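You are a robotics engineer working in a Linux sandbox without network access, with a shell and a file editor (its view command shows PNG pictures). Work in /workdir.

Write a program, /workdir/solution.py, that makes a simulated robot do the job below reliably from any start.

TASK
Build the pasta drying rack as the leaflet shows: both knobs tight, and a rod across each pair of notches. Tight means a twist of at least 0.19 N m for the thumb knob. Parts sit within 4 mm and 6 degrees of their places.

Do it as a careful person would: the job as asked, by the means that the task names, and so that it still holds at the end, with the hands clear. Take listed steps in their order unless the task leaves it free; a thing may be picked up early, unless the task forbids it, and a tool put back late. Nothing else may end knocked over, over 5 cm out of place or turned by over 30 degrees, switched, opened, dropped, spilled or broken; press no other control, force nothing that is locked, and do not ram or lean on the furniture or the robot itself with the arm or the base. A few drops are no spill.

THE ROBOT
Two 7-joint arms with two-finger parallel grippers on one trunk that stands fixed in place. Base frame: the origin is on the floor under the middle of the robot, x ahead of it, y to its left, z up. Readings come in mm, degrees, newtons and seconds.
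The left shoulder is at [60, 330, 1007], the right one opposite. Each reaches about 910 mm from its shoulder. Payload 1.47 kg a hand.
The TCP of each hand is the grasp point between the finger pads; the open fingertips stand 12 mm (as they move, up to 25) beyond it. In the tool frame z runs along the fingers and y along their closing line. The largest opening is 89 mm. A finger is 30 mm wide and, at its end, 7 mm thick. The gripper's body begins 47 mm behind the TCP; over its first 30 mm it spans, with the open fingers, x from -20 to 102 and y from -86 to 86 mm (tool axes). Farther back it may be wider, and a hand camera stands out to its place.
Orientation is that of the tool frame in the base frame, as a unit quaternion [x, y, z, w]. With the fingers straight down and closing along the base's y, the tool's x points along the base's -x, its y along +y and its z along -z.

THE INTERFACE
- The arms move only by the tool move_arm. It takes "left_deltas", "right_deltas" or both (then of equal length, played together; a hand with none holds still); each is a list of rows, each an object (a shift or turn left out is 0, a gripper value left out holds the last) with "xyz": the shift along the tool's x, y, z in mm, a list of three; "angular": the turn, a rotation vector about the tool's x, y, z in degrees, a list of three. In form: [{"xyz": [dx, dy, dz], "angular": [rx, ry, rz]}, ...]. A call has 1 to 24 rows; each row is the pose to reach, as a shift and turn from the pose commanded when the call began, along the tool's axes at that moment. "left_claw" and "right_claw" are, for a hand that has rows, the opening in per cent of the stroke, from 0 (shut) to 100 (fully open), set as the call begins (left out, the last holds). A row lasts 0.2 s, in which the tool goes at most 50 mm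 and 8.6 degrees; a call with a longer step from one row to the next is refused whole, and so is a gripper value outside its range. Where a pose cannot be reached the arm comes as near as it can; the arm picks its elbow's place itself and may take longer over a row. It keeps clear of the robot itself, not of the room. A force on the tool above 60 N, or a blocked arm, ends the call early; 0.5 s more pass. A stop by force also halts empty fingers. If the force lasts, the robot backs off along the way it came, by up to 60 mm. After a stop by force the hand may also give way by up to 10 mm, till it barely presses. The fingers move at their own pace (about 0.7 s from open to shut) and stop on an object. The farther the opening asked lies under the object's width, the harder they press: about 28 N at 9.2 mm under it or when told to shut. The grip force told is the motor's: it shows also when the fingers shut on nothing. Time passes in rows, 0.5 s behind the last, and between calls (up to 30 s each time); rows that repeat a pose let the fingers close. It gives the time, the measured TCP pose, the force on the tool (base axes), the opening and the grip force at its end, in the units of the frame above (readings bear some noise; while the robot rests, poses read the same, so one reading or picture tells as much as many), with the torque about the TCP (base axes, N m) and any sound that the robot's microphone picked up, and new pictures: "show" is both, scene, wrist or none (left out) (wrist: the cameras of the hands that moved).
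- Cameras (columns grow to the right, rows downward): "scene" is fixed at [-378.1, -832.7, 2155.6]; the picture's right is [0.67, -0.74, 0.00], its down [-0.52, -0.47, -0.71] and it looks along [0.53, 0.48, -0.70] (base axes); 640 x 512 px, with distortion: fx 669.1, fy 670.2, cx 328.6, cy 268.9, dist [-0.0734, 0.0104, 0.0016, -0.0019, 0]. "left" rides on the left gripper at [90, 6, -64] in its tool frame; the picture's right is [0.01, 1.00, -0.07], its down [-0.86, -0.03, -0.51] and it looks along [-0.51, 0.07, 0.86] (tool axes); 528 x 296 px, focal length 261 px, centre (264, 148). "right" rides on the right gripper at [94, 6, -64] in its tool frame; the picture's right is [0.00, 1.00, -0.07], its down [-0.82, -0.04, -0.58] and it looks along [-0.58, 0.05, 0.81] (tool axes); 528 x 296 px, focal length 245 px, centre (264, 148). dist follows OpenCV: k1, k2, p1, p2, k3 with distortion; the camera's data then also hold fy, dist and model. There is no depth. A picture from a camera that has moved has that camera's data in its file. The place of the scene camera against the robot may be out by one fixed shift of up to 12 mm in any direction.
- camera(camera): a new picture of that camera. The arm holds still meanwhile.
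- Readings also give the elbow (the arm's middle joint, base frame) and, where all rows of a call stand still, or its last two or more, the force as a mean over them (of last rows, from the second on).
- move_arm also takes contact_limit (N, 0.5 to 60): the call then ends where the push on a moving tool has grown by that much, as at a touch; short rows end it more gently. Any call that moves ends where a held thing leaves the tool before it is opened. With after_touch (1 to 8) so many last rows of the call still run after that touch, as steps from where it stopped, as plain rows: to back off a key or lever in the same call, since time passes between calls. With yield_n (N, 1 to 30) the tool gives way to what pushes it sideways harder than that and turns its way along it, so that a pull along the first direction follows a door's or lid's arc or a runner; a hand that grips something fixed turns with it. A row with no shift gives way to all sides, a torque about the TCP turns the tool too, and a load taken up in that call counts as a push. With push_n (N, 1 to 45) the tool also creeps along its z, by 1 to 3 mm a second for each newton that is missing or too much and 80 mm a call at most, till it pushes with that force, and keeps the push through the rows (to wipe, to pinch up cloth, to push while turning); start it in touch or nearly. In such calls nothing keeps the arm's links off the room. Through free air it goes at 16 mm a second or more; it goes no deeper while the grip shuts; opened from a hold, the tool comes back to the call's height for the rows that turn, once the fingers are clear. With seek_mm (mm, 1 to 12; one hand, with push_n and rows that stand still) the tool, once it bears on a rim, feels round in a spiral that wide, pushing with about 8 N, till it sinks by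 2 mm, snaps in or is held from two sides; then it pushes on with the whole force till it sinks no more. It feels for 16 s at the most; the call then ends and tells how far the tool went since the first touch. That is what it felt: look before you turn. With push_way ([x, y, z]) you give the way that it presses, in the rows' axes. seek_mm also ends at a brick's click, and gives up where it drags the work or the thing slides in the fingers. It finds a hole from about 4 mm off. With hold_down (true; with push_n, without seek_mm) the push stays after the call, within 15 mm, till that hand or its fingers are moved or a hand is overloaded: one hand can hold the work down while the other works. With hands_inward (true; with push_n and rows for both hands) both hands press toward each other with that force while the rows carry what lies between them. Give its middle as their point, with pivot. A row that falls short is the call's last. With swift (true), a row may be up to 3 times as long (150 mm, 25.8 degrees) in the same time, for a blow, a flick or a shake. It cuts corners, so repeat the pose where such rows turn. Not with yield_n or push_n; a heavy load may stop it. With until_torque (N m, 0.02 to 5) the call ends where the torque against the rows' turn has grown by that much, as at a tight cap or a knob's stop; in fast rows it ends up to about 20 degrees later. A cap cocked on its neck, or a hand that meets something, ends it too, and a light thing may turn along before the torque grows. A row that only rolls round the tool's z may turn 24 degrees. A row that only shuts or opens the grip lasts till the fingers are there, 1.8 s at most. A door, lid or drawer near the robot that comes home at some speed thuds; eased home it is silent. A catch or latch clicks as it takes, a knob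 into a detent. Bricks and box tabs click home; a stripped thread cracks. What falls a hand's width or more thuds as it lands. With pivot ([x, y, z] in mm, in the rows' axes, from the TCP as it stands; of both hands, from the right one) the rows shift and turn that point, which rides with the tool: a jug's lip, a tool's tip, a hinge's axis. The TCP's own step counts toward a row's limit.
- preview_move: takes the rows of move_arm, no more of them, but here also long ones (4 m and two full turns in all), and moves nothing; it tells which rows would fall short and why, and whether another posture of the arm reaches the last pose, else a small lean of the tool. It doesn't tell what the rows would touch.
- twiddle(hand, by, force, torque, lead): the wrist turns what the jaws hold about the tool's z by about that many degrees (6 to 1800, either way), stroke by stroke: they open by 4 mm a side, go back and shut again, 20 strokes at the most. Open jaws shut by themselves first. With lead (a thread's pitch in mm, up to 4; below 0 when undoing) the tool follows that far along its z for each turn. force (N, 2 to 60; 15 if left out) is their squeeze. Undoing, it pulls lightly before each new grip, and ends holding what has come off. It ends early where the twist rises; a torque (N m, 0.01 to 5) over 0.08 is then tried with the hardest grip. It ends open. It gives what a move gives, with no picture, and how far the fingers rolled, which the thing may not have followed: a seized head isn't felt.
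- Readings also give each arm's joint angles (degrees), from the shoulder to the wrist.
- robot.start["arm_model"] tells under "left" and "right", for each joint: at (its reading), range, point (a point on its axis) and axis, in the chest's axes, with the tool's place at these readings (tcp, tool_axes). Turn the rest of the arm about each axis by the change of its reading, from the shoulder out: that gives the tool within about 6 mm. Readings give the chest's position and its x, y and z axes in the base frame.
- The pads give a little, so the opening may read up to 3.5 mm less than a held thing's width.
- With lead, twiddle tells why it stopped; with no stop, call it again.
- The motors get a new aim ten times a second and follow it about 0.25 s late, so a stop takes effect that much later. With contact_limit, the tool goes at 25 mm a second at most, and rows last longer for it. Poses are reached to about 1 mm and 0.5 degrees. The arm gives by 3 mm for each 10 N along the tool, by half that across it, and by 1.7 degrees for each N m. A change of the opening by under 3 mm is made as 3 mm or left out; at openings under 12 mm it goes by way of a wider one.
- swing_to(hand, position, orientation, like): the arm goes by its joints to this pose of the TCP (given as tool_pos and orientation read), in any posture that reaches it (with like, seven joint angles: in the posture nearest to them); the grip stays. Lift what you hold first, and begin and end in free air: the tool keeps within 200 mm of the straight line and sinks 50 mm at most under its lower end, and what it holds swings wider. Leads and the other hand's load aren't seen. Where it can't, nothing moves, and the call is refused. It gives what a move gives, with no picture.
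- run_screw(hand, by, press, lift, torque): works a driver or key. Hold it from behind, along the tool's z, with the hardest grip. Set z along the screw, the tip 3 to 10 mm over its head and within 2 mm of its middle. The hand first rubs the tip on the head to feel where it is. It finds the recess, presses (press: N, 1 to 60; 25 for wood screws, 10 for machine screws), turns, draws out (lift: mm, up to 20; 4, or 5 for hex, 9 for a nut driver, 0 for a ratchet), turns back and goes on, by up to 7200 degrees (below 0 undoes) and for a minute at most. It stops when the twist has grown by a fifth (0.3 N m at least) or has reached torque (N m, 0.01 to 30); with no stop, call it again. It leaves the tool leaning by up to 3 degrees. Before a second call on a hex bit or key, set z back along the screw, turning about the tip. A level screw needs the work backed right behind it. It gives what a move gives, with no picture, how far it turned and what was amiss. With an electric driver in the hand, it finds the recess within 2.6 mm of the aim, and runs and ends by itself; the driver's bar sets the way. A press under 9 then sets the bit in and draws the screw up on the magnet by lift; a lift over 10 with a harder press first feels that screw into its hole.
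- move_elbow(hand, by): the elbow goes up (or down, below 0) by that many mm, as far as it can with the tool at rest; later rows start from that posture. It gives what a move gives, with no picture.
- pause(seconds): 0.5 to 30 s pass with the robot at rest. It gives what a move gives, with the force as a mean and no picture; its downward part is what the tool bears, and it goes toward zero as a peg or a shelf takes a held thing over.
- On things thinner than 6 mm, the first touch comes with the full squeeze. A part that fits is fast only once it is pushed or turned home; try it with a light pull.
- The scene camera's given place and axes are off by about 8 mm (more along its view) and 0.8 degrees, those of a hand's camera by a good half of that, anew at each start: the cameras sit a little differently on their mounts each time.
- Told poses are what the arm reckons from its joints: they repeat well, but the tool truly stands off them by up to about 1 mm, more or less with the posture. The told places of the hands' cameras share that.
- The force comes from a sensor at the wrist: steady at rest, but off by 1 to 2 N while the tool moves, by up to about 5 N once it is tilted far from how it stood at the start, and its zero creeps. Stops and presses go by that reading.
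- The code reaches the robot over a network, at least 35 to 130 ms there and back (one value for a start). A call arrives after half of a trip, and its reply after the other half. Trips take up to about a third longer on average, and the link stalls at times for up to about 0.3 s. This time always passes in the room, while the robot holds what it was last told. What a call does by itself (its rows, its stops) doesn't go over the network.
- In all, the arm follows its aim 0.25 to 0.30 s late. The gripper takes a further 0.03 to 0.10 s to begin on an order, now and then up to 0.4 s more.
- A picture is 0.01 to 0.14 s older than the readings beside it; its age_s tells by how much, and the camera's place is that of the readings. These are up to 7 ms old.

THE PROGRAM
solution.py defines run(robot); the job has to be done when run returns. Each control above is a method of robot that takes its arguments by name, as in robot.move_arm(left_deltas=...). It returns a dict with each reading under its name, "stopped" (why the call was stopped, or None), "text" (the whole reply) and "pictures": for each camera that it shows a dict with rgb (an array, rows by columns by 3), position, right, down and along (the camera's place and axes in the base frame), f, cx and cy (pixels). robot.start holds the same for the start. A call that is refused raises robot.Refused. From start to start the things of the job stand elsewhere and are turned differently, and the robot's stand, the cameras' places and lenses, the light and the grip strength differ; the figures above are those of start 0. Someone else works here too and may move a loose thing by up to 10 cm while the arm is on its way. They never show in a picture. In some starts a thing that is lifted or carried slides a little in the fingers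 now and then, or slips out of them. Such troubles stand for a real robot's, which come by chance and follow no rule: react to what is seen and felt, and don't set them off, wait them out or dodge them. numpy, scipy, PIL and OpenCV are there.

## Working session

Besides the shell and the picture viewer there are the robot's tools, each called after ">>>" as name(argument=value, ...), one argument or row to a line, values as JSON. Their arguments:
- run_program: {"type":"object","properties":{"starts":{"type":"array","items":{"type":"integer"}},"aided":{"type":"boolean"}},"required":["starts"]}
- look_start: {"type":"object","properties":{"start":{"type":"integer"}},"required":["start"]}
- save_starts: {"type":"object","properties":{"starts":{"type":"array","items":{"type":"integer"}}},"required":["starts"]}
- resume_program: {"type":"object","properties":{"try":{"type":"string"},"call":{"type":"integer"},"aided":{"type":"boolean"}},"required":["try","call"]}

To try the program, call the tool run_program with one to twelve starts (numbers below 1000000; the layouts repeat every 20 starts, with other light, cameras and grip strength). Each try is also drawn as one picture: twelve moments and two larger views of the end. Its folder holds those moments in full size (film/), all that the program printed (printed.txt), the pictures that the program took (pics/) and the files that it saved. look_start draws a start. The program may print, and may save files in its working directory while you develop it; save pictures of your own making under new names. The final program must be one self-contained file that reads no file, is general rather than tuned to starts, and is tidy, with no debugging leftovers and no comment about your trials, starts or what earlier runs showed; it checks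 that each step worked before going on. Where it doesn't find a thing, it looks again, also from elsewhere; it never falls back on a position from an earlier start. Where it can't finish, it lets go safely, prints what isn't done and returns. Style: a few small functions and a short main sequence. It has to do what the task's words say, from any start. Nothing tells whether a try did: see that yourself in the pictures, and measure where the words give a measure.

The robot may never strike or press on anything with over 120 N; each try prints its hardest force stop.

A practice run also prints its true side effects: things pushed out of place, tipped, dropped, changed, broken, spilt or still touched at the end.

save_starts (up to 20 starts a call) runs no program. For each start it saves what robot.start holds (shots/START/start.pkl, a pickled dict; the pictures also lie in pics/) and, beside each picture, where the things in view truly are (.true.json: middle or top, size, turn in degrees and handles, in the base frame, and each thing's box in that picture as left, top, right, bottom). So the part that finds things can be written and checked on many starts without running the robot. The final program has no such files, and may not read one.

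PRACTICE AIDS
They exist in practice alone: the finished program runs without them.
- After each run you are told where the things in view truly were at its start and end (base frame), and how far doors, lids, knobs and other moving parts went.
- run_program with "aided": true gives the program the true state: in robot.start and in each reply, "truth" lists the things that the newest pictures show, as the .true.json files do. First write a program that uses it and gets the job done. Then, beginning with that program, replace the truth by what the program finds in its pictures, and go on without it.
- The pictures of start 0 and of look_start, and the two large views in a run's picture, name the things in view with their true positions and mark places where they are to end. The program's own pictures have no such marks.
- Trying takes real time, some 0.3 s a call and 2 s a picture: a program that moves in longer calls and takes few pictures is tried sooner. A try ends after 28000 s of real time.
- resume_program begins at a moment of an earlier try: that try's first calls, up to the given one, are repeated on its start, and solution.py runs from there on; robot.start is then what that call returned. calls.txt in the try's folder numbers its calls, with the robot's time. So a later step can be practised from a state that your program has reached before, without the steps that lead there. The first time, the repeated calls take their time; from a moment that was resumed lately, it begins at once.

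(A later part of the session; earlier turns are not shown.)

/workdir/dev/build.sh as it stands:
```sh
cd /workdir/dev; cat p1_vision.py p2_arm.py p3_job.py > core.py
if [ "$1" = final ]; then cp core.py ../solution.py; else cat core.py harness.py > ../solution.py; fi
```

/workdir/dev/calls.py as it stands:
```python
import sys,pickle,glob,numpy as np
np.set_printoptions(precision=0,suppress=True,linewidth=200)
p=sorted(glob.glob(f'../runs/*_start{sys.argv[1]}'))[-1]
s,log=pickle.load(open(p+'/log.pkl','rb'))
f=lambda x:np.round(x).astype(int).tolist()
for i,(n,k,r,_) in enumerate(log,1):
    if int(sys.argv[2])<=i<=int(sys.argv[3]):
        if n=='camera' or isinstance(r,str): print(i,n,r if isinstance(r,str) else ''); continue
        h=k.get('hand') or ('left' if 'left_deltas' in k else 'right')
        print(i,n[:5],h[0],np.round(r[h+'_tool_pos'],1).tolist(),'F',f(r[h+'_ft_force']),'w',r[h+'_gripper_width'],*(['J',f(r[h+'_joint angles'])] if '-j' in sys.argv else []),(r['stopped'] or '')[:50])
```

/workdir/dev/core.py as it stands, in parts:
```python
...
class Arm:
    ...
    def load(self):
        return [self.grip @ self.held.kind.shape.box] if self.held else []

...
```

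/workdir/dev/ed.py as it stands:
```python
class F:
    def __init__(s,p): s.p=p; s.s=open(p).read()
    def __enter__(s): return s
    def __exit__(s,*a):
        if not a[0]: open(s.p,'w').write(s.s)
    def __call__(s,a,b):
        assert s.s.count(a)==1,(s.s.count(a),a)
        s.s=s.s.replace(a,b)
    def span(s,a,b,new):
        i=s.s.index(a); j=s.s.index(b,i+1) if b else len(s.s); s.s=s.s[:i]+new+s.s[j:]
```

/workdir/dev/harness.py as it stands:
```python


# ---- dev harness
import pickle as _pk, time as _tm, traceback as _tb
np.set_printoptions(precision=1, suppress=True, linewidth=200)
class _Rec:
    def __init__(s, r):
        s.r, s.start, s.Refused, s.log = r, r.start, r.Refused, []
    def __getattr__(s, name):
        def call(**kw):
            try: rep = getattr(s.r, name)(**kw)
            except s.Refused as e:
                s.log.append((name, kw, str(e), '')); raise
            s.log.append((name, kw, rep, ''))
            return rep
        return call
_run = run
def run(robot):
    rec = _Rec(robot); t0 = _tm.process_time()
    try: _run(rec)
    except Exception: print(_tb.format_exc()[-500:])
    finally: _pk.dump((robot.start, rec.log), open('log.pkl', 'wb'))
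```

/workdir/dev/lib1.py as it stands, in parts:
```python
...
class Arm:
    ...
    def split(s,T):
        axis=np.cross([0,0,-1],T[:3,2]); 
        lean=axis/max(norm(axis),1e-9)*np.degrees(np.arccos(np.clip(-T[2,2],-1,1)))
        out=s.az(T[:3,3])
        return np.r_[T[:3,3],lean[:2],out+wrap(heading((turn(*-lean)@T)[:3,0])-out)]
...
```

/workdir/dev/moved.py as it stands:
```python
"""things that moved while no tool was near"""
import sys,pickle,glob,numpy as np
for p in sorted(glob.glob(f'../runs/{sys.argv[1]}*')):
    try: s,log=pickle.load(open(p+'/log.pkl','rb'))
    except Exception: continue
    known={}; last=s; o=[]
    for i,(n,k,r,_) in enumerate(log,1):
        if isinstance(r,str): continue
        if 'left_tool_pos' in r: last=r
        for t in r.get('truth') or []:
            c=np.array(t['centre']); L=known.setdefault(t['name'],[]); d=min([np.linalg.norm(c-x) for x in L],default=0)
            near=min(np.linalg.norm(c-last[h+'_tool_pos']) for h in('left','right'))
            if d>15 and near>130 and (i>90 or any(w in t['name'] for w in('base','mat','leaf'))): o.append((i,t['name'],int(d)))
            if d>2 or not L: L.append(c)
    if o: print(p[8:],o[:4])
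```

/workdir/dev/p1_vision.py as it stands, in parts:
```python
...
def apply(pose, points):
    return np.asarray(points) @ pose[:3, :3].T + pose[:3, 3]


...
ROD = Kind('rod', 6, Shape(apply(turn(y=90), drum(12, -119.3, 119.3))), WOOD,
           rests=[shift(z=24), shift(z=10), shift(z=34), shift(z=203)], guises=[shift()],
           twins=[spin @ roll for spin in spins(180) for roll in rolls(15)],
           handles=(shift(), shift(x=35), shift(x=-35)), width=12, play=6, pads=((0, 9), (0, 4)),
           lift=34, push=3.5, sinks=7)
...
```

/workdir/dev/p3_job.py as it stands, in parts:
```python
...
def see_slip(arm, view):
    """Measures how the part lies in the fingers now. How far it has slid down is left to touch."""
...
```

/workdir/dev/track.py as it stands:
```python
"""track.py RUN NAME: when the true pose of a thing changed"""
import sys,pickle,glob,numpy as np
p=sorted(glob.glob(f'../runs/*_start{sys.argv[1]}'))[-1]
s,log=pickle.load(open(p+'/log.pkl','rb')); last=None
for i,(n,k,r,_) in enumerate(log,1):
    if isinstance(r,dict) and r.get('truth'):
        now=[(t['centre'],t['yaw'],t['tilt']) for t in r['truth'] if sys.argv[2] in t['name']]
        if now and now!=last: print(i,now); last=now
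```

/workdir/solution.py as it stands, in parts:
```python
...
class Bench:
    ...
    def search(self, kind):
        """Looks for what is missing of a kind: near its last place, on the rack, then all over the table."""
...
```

```bash
cd /workdir/dev && python3 - <<'E'
import pickle,glob,numpy as np
from scipy.spatial.transform import Rotation as R
np.set_printoptions(precision=1,suppress=True)
st,L=pickle.load(open('../runs/040_start261/log.pkl','rb'))
last=None
for i in range(528,len(L)):
    n,kw,rep,_=L[i]
    if n=='camera': print(i+1,'cam',end='; '); continue
    if not isinstance(rep,dict): continue
    s='left' if 'left_deltas' in kw or kw.get('hand')=='left' else 'right'
    p=np.array(rep[s+'_tool_pos']); r=R.from_quat(rep[s+'_orientation'])
    t=min((t for t in rep['truth'] if 'rod' in t['name']),key=lambda t:np.linalg.norm(t['centre']-p))
    key=(t['tilt'],round(np.degrees(np.arcsin(r.apply([1,0,0])[2]))),rep[s+'_gripper_width']>15)
    if key!=last: print('\n',i+1,n[:5],s[0],p, 'pitch',key[1], rep[s+'_gripper_width'], 'rel',r.inv().apply(t['centre']-p),'tilt',t['tilt'],t['foot_top_z'],end=' ')
    last=key
E
```

```text
 529 swing r [ 657.2 -274.8  856.5] pitch 0 24.5 rel [-0.1  1.  85.5] tilt 90 [764.0, 778.0] 530 cam; 533 cam; 
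 534 move_ r [ 657.7 -274.8  787.4] pitch 0 12.4 rel [-0.1  0.4 16.4] tilt 90 [764.0, 779.0] 
 537 swing r [ 677.6  -65.4 1022.6] pitch 13 12.4 rel [ 0.4 -0.2 16.1] tilt 103 [971.0, 1043.0] 
 538 swing r [ 592.1  135.6 1154.5] pitch 3 12.4 rel [ 0.3  0.1 16.2] tilt 93 [1126.0, 1155.0] 
 539 swing r [ 592.2  134.9 1001.3] pitch 0 12.4 rel [ 0.7 -0.1 15.8] tilt 90 [978.0, 994.0] 540 cam; 
 541 move_ r [ 590.8  136.  1005. ] pitch 4 12.4 rel [-0.  -0.2 15.6] tilt 94 [974.0, 1005.0] 
 545 move_ r [586.7 129.9 979.2] pitch 4 12.4 rel [-0.  -0.3 15.9] tilt 93 [949.0, 979.0] 
 546 move_ r [586.6 130.1 983.2] pitch 4 12.4 rel [ 0.1 -0.3 15.8] tilt 94 [952.0, 984.0] 
 551 move_ r [590.2 134.5 977.3] pitch 3 12.4 rel [-0.6 -0.3 15.9] tilt 93 [948.0, 977.0] 
 552 move_ r [590.1 134.7 981.5] pitch 4 12.4 rel [ 0.   0.7 15.9] tilt 94 [950.0, 982.0] 
 554 move_ r [591.8 138.3 977.2] pitch 4 12.4 rel [ 0.2  0.1 15.8] tilt 93 [947.0, 977.0] 
 555 move_ r [591.9 137.2 980.4] pitch 4 12.4 rel [-0.1  0.1 16. ] tilt 94 [950.0, 981.0] 
 557 move_ r [592.7 134.7 977.4] pitch 4 12.4 rel [ 0.5  0.5 15.9] tilt 93 [948.0, 977.0] 
 558 move_ r [592.4 134.7 981.3] pitch 4 12.4 rel [ 0.  -0.6 16.1] tilt 94 [950.0, 982.0] 
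 560 move_ r [589.3 137.6 977.5] pitch 4 12.4 rel [ 0.7  0.2 16.1] tilt 93 [947.0, 977.0] 
 561 move_ r [589.  137.2 981. ] pitch 4 12.4 rel [-0.2  0.2 16.5] tilt 94 [950.0, 981.0] 
 563 move_ r [590.7 134.5 977.1] pitch 4 12.4 rel [ 0.4  0.1 15.7] tilt 93 [948.0, 976.0] 
 564 move_ r [590.7 134.4 980.5] pitch 4 12.4 rel [ 0.2  0.1 16.1] tilt 94 [950.0, 981.0] 
 566 move_ r [590.3 138.1 977.2] pitch 4 12.4 rel [ 0.4 -0.4 15.9] tilt 93 [947.0, 977.0] 
 567 move_ r [590.1 137.9 980.1] pitch 4 12.4 rel [ 0.4 -0.7 15.9] tilt 94 [950.0, 980.0] 
 569 move_ r [592.6 136.6 977. ] pitch 4 12.4 rel [ 0.5  0.2 15.6] tilt 93 [947.0, 976.0] 
 570 move_ r [592.4 136.3 980. ] pitch 4 12.4 rel [ 0.4 -0.2 15.7] tilt 94 [949.0, 980.0] 
 572 move_ r [588.8 136.6 977.1] pitch 4 12.4 rel [ 0.3  0.4 15.6] tilt 93 [947.0, 976.0] 
 573 move_ r [588.7 136.1 980.5] pitch 4 12.4 rel [-0.  -0.2 16.1] tilt 94 [950.0, 980.0] 
 575 move_ r [588.3 133.5 977.7] pitch 4 12.4 rel [ 0.6  0.1 16.3] tilt 93 [948.0, 977.0] 
 599 swing r [ 507.7    2.4 1150.5] pitch -14 12.4 rel [-0.  -0.2 16.1] tilt 75 [1095.0, 1175.0] 600 cam; 
 601 swing r [ 533.8   65.4 1155.7] pitch 4 12.4 rel [ 0.1  0.1 16.2] tilt 94 [1125.0, 1155.0] 
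 602 swing r [ 546.   122.8 1142.1] pitch 14 12.4 rel [-0.6  0.  16.5] tilt 103 [1088.0, 1163.0] 603 cam; 
 604 swing r [ 592.   135.3 1004.3] pitch 0 12.4 rel [-0.4  0.2 16.8] tilt 89 [980.0, 996.0] 605 cam; 
 606 move_ r [ 593.   134.8 1004.5] pitch -3 12.4 rel [ 0.2 -0.2 17.1] tilt 86 [973.0, 1003.0] 
 607 move_ r [593.2 134.9 977.9] pitch -2 12.4 rel [ 0.1  0.2 17.5] tilt 87 [947.0, 975.0] 
 608 move_ r [ 592.4  134.6 1003.2] pitch -3 12.4 rel [-0.2 -0.2 16.9] tilt 86 [972.0, 1002.0] 
 610 move_ r [588.7 128.5 980. ] pitch -3 12.4 rel [-0.5 -0.1 16.7] tilt 87 [949.0, 978.0] 
 611 move_ r [588.8 128.7 984.2] pitch -3 12.4 rel [-0.4  0.1 16.8] tilt 86 [953.0, 983.0] 
 613 move_ r [593.5 134.8 977.9] pitch -3 12.4 rel [-0.2  0.2 17.5] tilt 87 [947.0, 975.0] 
 614 move_ r [593.  134.5 980.5] pitch -3 12.4 rel [ 0.2 -0.5 17.2] tilt 86 [949.0, 980.0] 
 616 move_ r [592.6 132.8 977.9] pitch -3 12.4 rel [-0.3 -0.  16.5] tilt 87 [948.0, 975.0] 
 619 move_ r [594.8 136.6 976.7] pitch -2 12.4 rel [ 0.2 -0.3 17.4] tilt 87 [947.0, 973.0] 
 620 move_ r [593.9 135.9 980.2] pitch -3 12.4 rel [ 0.4 -0.2 16.8] tilt 87 [949.0, 979.0] 
 622 move_ r [595.1 134.6 976.9] pitch -2 12.4 rel [-0.1 -0.4 16.6] tilt 87 [947.0, 974.0] 
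 623 move_ r [594.4 134.3 980.3] pitch -3 12.4 rel [ 0.2  0.3 16.8] tilt 87 [949.0, 978.0] 
 628 move_ r [593.5 133.3 977. ] pitch -2 12.4 rel [-0.   0.4 16.5] tilt 87 [948.0, 974.0] 
 629 move_ r [593.  133.2 980.2] pitch -3 12.4 rel [ 0.5  0.  16.8] tilt 87 [950.0, 978.0] 
 634 move_ r [595.1 135.6 977.2] pitch -2 12.4 rel [-0.1 -0.3 16.9] tilt 87 [947.0, 974.0] 
 635 move_ r [594.5 135.  979.6] pitch -3 12.4 rel [-0.   0.3 17.1] tilt 87 [949.0, 978.0] 
 637 move_ r [592.  134.7 977.4] pitch -2 12.4 rel [ 0.1 -0.2 17.1] tilt 87 [948.0, 974.0] 
 638 move_ r [591.8 134.8 980.2] pitch -3 12.4 rel [-0.4  0.1 16.8] tilt 87 [950.0, 978.0] 
 640 move_ r [592.  131.8 977.6] pitch -2 12.4 rel [-0.7  0.4 17.1] tilt 87 [948.0, 974.0] 
 641 move_ r [591.7 131.8 981.7] pitch -3 12.4 rel [-0.2  0.2 17.3] tilt 87 [951.0, 980.0] 
 643 move_ r [595.8 138.  976.2] pitch -2 12.4 rel [-0.4  0.4 16.7] tilt 87 [947.0, 972.0] 
 644 move_ r [594.6 137.2 979.7] pitch -3 12.4 rel [ 0.   0.4 17.2] tilt 87 [949.0, 977.0] 
 646 move_ r [596.  132.7 977.1] pitch -2 12.4 rel [ 0.1 -0.3 16.8] tilt 87 [948.0, 973.0] 
 647 move_ r [595.5 132.4 980.1] pitch -3 12.4 rel [-0.4 -0.3 16.8] tilt 87 [950.0, 978.0] 
 649 move_ r [590.8 136.9 977.1] pitch -2 12.4 rel [-0.5  0.2 16.6] tilt 87 [948.0, 973.0] 
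 650 move_ r [590.  136.6 980.3] pitch -3 12.4 rel [ 0.2 -0.3 17. ] tilt 87 [950.0, 978.0] 
 663 swing r [ 593.3  134.  1153.4] pitch 0 12.4 rel [ 0.6  0.  17.2] tilt 90 [1129.0, 1148.0] 
 664 swing r [ 678.6  -65.8 1022. ] pitch 13 12.4 rel [-0.3 -0.6 16.4] tilt 102 [971.0, 1040.0] 
 665 swing r [ 657.3 -275.1  900.9] pitch 0 12.4 rel [-0.  -0.3 17.9] tilt 90 [875.0, 890.0] 667 cam; 
 668 move_ r [ 658.  -275.   821.3] pitch -1 12.4 rel [-0.6  0.2 18.3] tilt 89 [793.0, 813.0] 
 670 move_ r [ 658.2 -274.6  791. ] pitch -1 18.4 rel [-0.  -0.2 20. ] tilt 90 [764.0, 778.0] 
 672 swing r [ 508.4    3.5 1151.1] pitch -14 18.4 rel [ 33.7  19.6 191.9] tilt 90 [949.0, 963.0] 673 cam; 
 674 swing r [ 534.7   65.8 1155. ] pitch 4 18.4 rel [ -6.4  66.4 188.5] tilt 90 [949.0, 963.0] 
 675 swing r [ 547.2  123.7 1143.3] pitch 14 18.4 rel [-83.7  17.6 173.7] tilt 90 [949.0, 963.0] 676 cam; 
 677 swing r [ 666.4  -80.4 1104.9] pitch 11 18.4 rel [-184.2  -89.   117.1] tilt 90 [949.0, 963.0] 
 678 swing r [ 703.5 -313.7 1069.7] pitch 10 18.4 rel [-103.7   24.8  285.4] tilt 90 [764.0, 778.0] 679 cam; 
 680 swing r [ 674.9 -279.2 1081.4] pitch 16 18.4 rel [-99.5  30.6 292.9] tilt 90 [764.0, 778.0] 
 681 swing r [ 607.5 -254.6 1071.3] pitch 28 18.4 rel [-99.   24.9 287.6] tilt 90 [764.0, 778.0] 682 cam; 
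 683 swing r [ 637.9 -238.9 1072.7] pitch 15 18.4 rel [-87.7  13.5 291.3] tilt 90 [764.0, 778.0] 
 684 swing r [ 648.  -216.1 1071.8] pitch 10 18.4 rel [ 170.9 -190.4  146.5] tilt 90 [949.0, 963.0] 685 cam; 
 686 swing r [ 659.8 -312.5  883.2] pitch -15 18.4 rel [ -5.3  11.4 117.6] tilt 90 [764.0, 778.0] 687 cam; 
 688 swing r [ 662.3 -262.7  888.9] pitch 0 18.4 rel [ -5.2  12.3 117.9] tilt 90 [764.0, 778.0] 689 cam; 
 690 swing r [ 632.1 -246.5  883. ] pitch -15 18.4 rel [ -6.5  11.5 117.7] tilt 90 [764.0, 778.0] 691 cam; 
 692 swing r [ 671.9 -266.8  895.3] pitch 0 18.4 rel [-11.2  11.9 124.3] tilt 90 [764.0, 778.0] 693 cam; 695 cam; 698 cam; 701 cam; 
 702 move_ r [ 659.1 -275.6  787.1] pitch 0 12.4 rel [-0.3 -0.1 16.1] tilt 90 [764.0, 778.0] 
 705 swing r [ 677.   -65.5 1019.9] pitch 11 12.4 rel [-0.3 -0.6 16.2] tilt 79 [973.0, 1036.0] 
 706 swing r [ 591.4  136.1 1154.7] pitch -3 12.4 rel [-0.4 -0.2 15.3] tilt 93 [1126.0, 1155.0] 
 707 swing r [ 591.7  135.2 1008.7] pitch 0 12.4 rel [ 0.1  0.2 16.3] tilt 90 [987.0, 1000.0] 708 cam; 
 711 move_ r [591.5 135.7 971.1] pitch 0 18.4 rel [ 0.3  0.9 15.9] tilt 90 [949.0, 963.0] 
 713 swing r [ 508.5    3.1 1150.6] pitch -14 18.4 rel [ 33.1  18.5 191.6] tilt 90 [949.0, 963.0] 714 cam; 
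 715 swing r [ 533.1   67.2 1155. ] pitch 4 18.4 rel [ -5.4  65.8 188.8] tilt 90 [949.0, 963.0] 
 716 swing r [ 546.   123.5 1142.8] pitch 14 18.4 rel [-82.7  18.6 173.5] tilt 90 [949.0, 963.0] 717 cam; 
 718 swing r [ 571.6 -157.8 1189. ] pitch 9 18.4 rel [  26.9 -191.7  226.9] tilt 90 [949.0, 963.0] 
 719 swing r [ 452.5 -372.3 1183.8] pitch 4 18.4 rel [ 166.9 -359.7  226.8] tilt 90 [949.0, 963.0] 
 720 swing r [ 281.3 -462.  1126.9] pitch 0 18.4 rel [ 230.7 -481.5  170.9] tilt 90 [949.0, 963.0] 
```

```bash
cd /workdir/dev && cat > rodtilt.py <<'E'
import pickle,glob,sys,numpy as np,collections
from scipy.spatial.transform import Rotation as R
C=collections.Counter()
for pre in sys.argv[1:]:
  for f in sorted(glob.glob('../runs/'+pre+'*/log.pkl')):
    st,L=pickle.load(open(f,'rb'))
    for i in range(3,len(L)):
        n,kw,rep,_=L[i]
        if kw.get('contact_limit')==3.5 and L[i-2][0]=='camera' and 'truth' in rep:
            s='left' if 'left_deltas' in kw else 'right'
            def g(rep):
                p=np.array(rep[s+'_tool_pos']); r=R.from_quat(rep[s+'_orientation'])
                t=min((t for t in rep['truth'] if 'rod' in t['name']),key=lambda t:np.linalg.norm(t['centre']-p))
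                return np.degrees(np.arcsin(r.apply([1,0,0])[2])), abs(t['tilt']-90)
            (p0,t0),(p1,t1)=g(L[i-3][2]),g(L[i-1][2])
            C[t1]+=1
            if t1>1 or t0>1: print(f.split('/')[2],i-1,'before',t0,'corr %.1f'%(p1-p0),'after',t1)
print(C)
E
python3 rodtilt.py 025 027 034 040; python3 - <<'E'
import pickle,cv2,numpy as np
s,L=pickle.load(open('/workdir/runs/040_start261/log.pkl','rb'))
ims=[L[i-1][2]['pictures']['right']['rgb'][:,130:400,::-1] for i in (540,605,708)]
cv2.imwrite('/workdir/dev/a.png',cv2.resize(np.hstack(ims),None,fx=1.4,fy=1.4,interpolation=cv2.INTER_CUBIC))
E
```

```text
025_start209 354 before 0 corr -1.0 after 2
025_start209 381 before 2 corr 0.5 after 1
025_start209 499 before 0 corr -2.0 after 2
025_start220 582 before 2 corr 0.6 after 1
025_start220 607 before 2 corr 1.5 after 0
025_start220 637 before 0 corr -2.9 after 3
025_start220 1073 before 2 corr 1.1 after 1
025_start221 1183 before 3 corr -0.3 after 3
027_start244 393 before 2 corr 1.7 after 0
027_start244 473 before 0 corr 1.4 after 2
027_start249 402 before 0 corr 4.7 after 4
027_start249 437 before 2 corr 0.0 after 2
027_start249 493 before 2 corr 0.0 after 2
027_start249 522 before 2 corr 0.8 after 1
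027_start251 495 before 0 corr 3.7 after 3
027_start254 375 before 0 corr -1.3 after 2
027_start254 425 before 1 corr -0.5 after 2
027_start258 490 before 2 corr 1.9 after 0
027_start259 478 before 2 corr 1.0 after 1
034_start280 479 before 2 corr 0.7 after 1
034_start288 594 before 1 corr -1.0 after 2
034_start288 621 before 1 corr -1.2 after 2
034_start289 434 before 2 corr 1.1 after 0
034_start289 463 before 2 corr 0.7 after 1
034_start292 370 before 0 corr -2.7 after 3
034_start293 465 before 1 corr -1.1 after 2
040_start261 540 before 0 corr 3.8 after 4
040_start261 605 before 1 corr -2.8 after 4
040_start266 383 before 0 corr -1.6 after 2
040_start268 512 before 0 corr 4.9 after 5
040_start282 454 before 2 corr -1.6 after 0
040_start283 426 before 1 corr -1.8 after 3
Counter({0: 137, 1: 88, 2: 11, 3: 5, 4: 3, 5: 1})
```

View /workdir/dev/a.png

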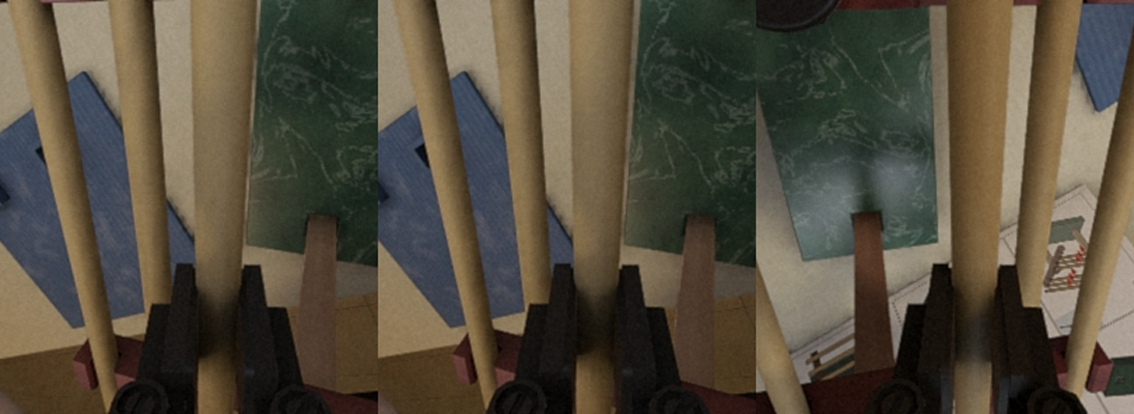

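```bash
cd /workdir/dev && python3 - <<'E'
from ed import F
with F('p3_job.py') as r:
    r("    see_slip(arm, view)\n    if seat and", "    if part.kind is not ROD or bench.setbacks:  # a rod is held in balance, and its slant shows poorly\n        see_slip(arm, view)\n    if seat and")
E
sh build.sh; python3 track.py 268 crossbar | head -4; python3 track.py 271 crossbar | head -4; python3 moved.py 040 2>&1 | tail -12 | cut -c1-160
```

```text
1 [([455.0, 394.0, 758.0], -85.0, 0), ([515.0, 399.0, 758.0], -85.0, 0)]
195 [([455.0, 394.0, 758.0], -85.0, 0), ([538.0, 395.0, 758.0], -85.0, 0)]
196 [([455.0, 394.0, 758.0], -85.0, 0), ([544.0, 393.0, 758.0], -84.0, 0)]
213 [([455.0, 394.0, 758.0], -85.0, 0), ([544.0, 393.0, 758.0], -85.0, 0)]
1 [([292.0, 343.0, 758.0], -86.0, 0), ([347.0, 347.0, 758.0], -86.0, 0)]
166 [([292.0, 343.0, 758.0], -86.0, 0), ([346.0, 347.0, 758.0], -86.0, 0)]
167 [([292.0, 343.0, 758.0], -86.0, 0), ([346.0, 347.0, 810.0], -86.0, 0)]
168 [([292.0, 343.0, 758.0], -86.0, 0), ([346.0, 348.0, 960.0], -86.0, 0)]
```

```bash
cd /workdir/dev && python3 calls.py 268 190 200 | cut -c1-200; python3 track.py 271 crossbar | sed -n 8,14p; python3 calls.py 271 178 186 | cut -c1-150; python3 show.py 268 $(python3 calls.py 268 190 200 | grep camera | cut -d' ' -f1 | head -2)
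```

```text
190 swing l [561.8, 401.4, 868.3] F [0, 0, 0] w 39.3 
191 camera 
192 move_ l [561.8, 401.4, 868.0] F [0, 0, 0] w 44.5 
193 swing l [513.7, 402.8, 846.4] F [0, 0, 0] w 44.5 
194 camera 
195 move_ l [514.1, 401.3, 836.9] F [0, 0, 0] w 44.5 
196 move_ l [514.9, 401.5, 793.2] F [0, 0, 2] w 44.5 stopped in row 14 (left hand): the force on the to
197 move_ l [514.6, 401.8, 794.2] F [0, 0, 0] w 44.5 
198 camera 
199 move_ l [514.1, 401.1, 864.8] F [0, 0, 0] w 44.5 
200 swing l [562.8, 369.1, 1055.7] F [0, 0, 0] w 44.5 
173 [([292.0, 343.0, 758.0], -86.0, 0), ([438.0, -49.0, 922.0], 3.0, 0)]
174 [([292.0, 343.0, 758.0], -86.0, 0), ([437.0, -48.0, 922.0], 3.0, 0)]
187 [([392.0, 343.0, 758.0], -85.0, 0), ([437.0, -48.0, 922.0], 3.0, 0)]
205 [([391.0, 343.0, 758.0], -85.0, 0), ([437.0, -48.0, 922.0], 3.0, 0)]
206 [([391.0, 343.0, 810.0], -85.0, 0), ([437.0, -48.0, 922.0], 3.0, 0)]
207 [([449.0, 237.0, 922.0], -41.0, 1), ([437.0, -48.0, 922.0], 3.0, 0)]
208 [([428.0, 122.0, 1054.0], 3.0, 1), ([437.0, -48.0, 922.0], 3.0, 0)]
178 swing l [477.8, 57.3, 1105.6] F [0, 0, 0] w 32.3 
179 camera 
180 move_ l [478.5, 58.2, 1105.8] F [0, 0, 0] w 43.2 
181 swing l [443.0, 157.5, 1045.6] F [0, 0, 0] w 43.2 
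182 swing l [380.0, 248.2, 969.3] F [0, 0, 0] w 43.2 
183 swing l [294.3, 316.8, 876.0] F [0, 0, 0] w 43.2 
184 swing l [293.9, 316.1, 846.8] F [0, 0, 0] w 43.2 
185 camera 
186 move_ l [292.4, 319.1, 839.0] F [0, 0, 0] w 43.2 
```

View /workdir/dev/a.png

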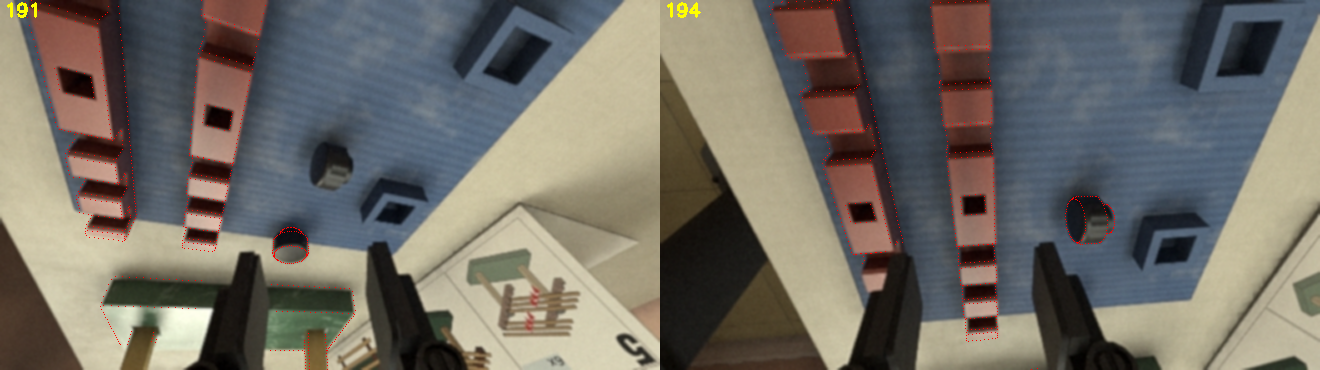

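```bash
cd /workdir/dev && cp ../solution.py good_040.py && sh build.sh final && python3 - <<'E'
import ast,re,collections
src=open('../solution.py').read(); t=ast.parse(src)
print(len(src.splitlines()),'lines; long:',[i for i,l in enumerate(src.splitlines(),1) if len(l)>120])
uses=collections.Counter(n.id for n in ast.walk(t) if isinstance(n,ast.Name) and isinstance(n.ctx,ast.Load))
uses.update(n.attr for n in ast.walk(t) if isinstance(n,ast.Attribute) and isinstance(n.ctx,ast.Load))
defs=[n.name for n in ast.walk(t) if isinstance(n,(ast.FunctionDef,ast.ClassDef))]+[n.id for n in ast.walk(t) if isinstance(n,ast.Name) and isinstance(n.ctx,ast.Store)]+[n.attr for n in ast.walk(t) if isinstance(n,ast.Attribute) and isinstance(n.ctx,ast.Store)]+[a.asname or a.name for n in ast.walk(t) if isinstance(n,(ast.Import,ast.ImportFrom)) for a in n.names]
print('unused',sorted({d for d in defs if not uses[d]}))
for f in ast.walk(t):
    if isinstance(f,ast.FunctionDef):
        names={n.id for n in ast.walk(f) if isinstance(n,ast.Name) and isinstance(n.ctx,ast.Load)}
        un=[a.arg for a in f.args.args if a.arg not in names and a.arg!='self']+[n.id for n in ast.walk(f) if isinstance(n,ast.Name) and isinstance(n.ctx,ast.Store) and n.id not in names and n.id!='_']
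        if un: print(f.name,un)
print('longest',sorted(((f.end_lineno-f.lineno+1,f.name) for f in ast.walk(t) if isinstance(f,ast.FunctionDef)),reverse=True)[:5])
print([l.strip() for l in src.splitlines() if re.search(r'open\(|pickle|truth|print\(',l)])
E
```

```text
1392 lines; long: []
unused ['_', '__init__', 'run']
longest [(34, 'place'), (27, 'fit_edges'), (22, 'fetch'), (22, 'explore'), (21, 'find_leaflet')]
['def footprint(length, width, yaw):', 'scores = np.array([cv2.filter2D(seen, -1, footprint(length, width, yaw)) for yaw in yaws])', "print(f'Setback: {setback}.')", "print('Not done: the hands are not clear.')", 'print(\'The rack is built.\' if built else f"Not done: {undone or \'the whole rack\'}.")']
```

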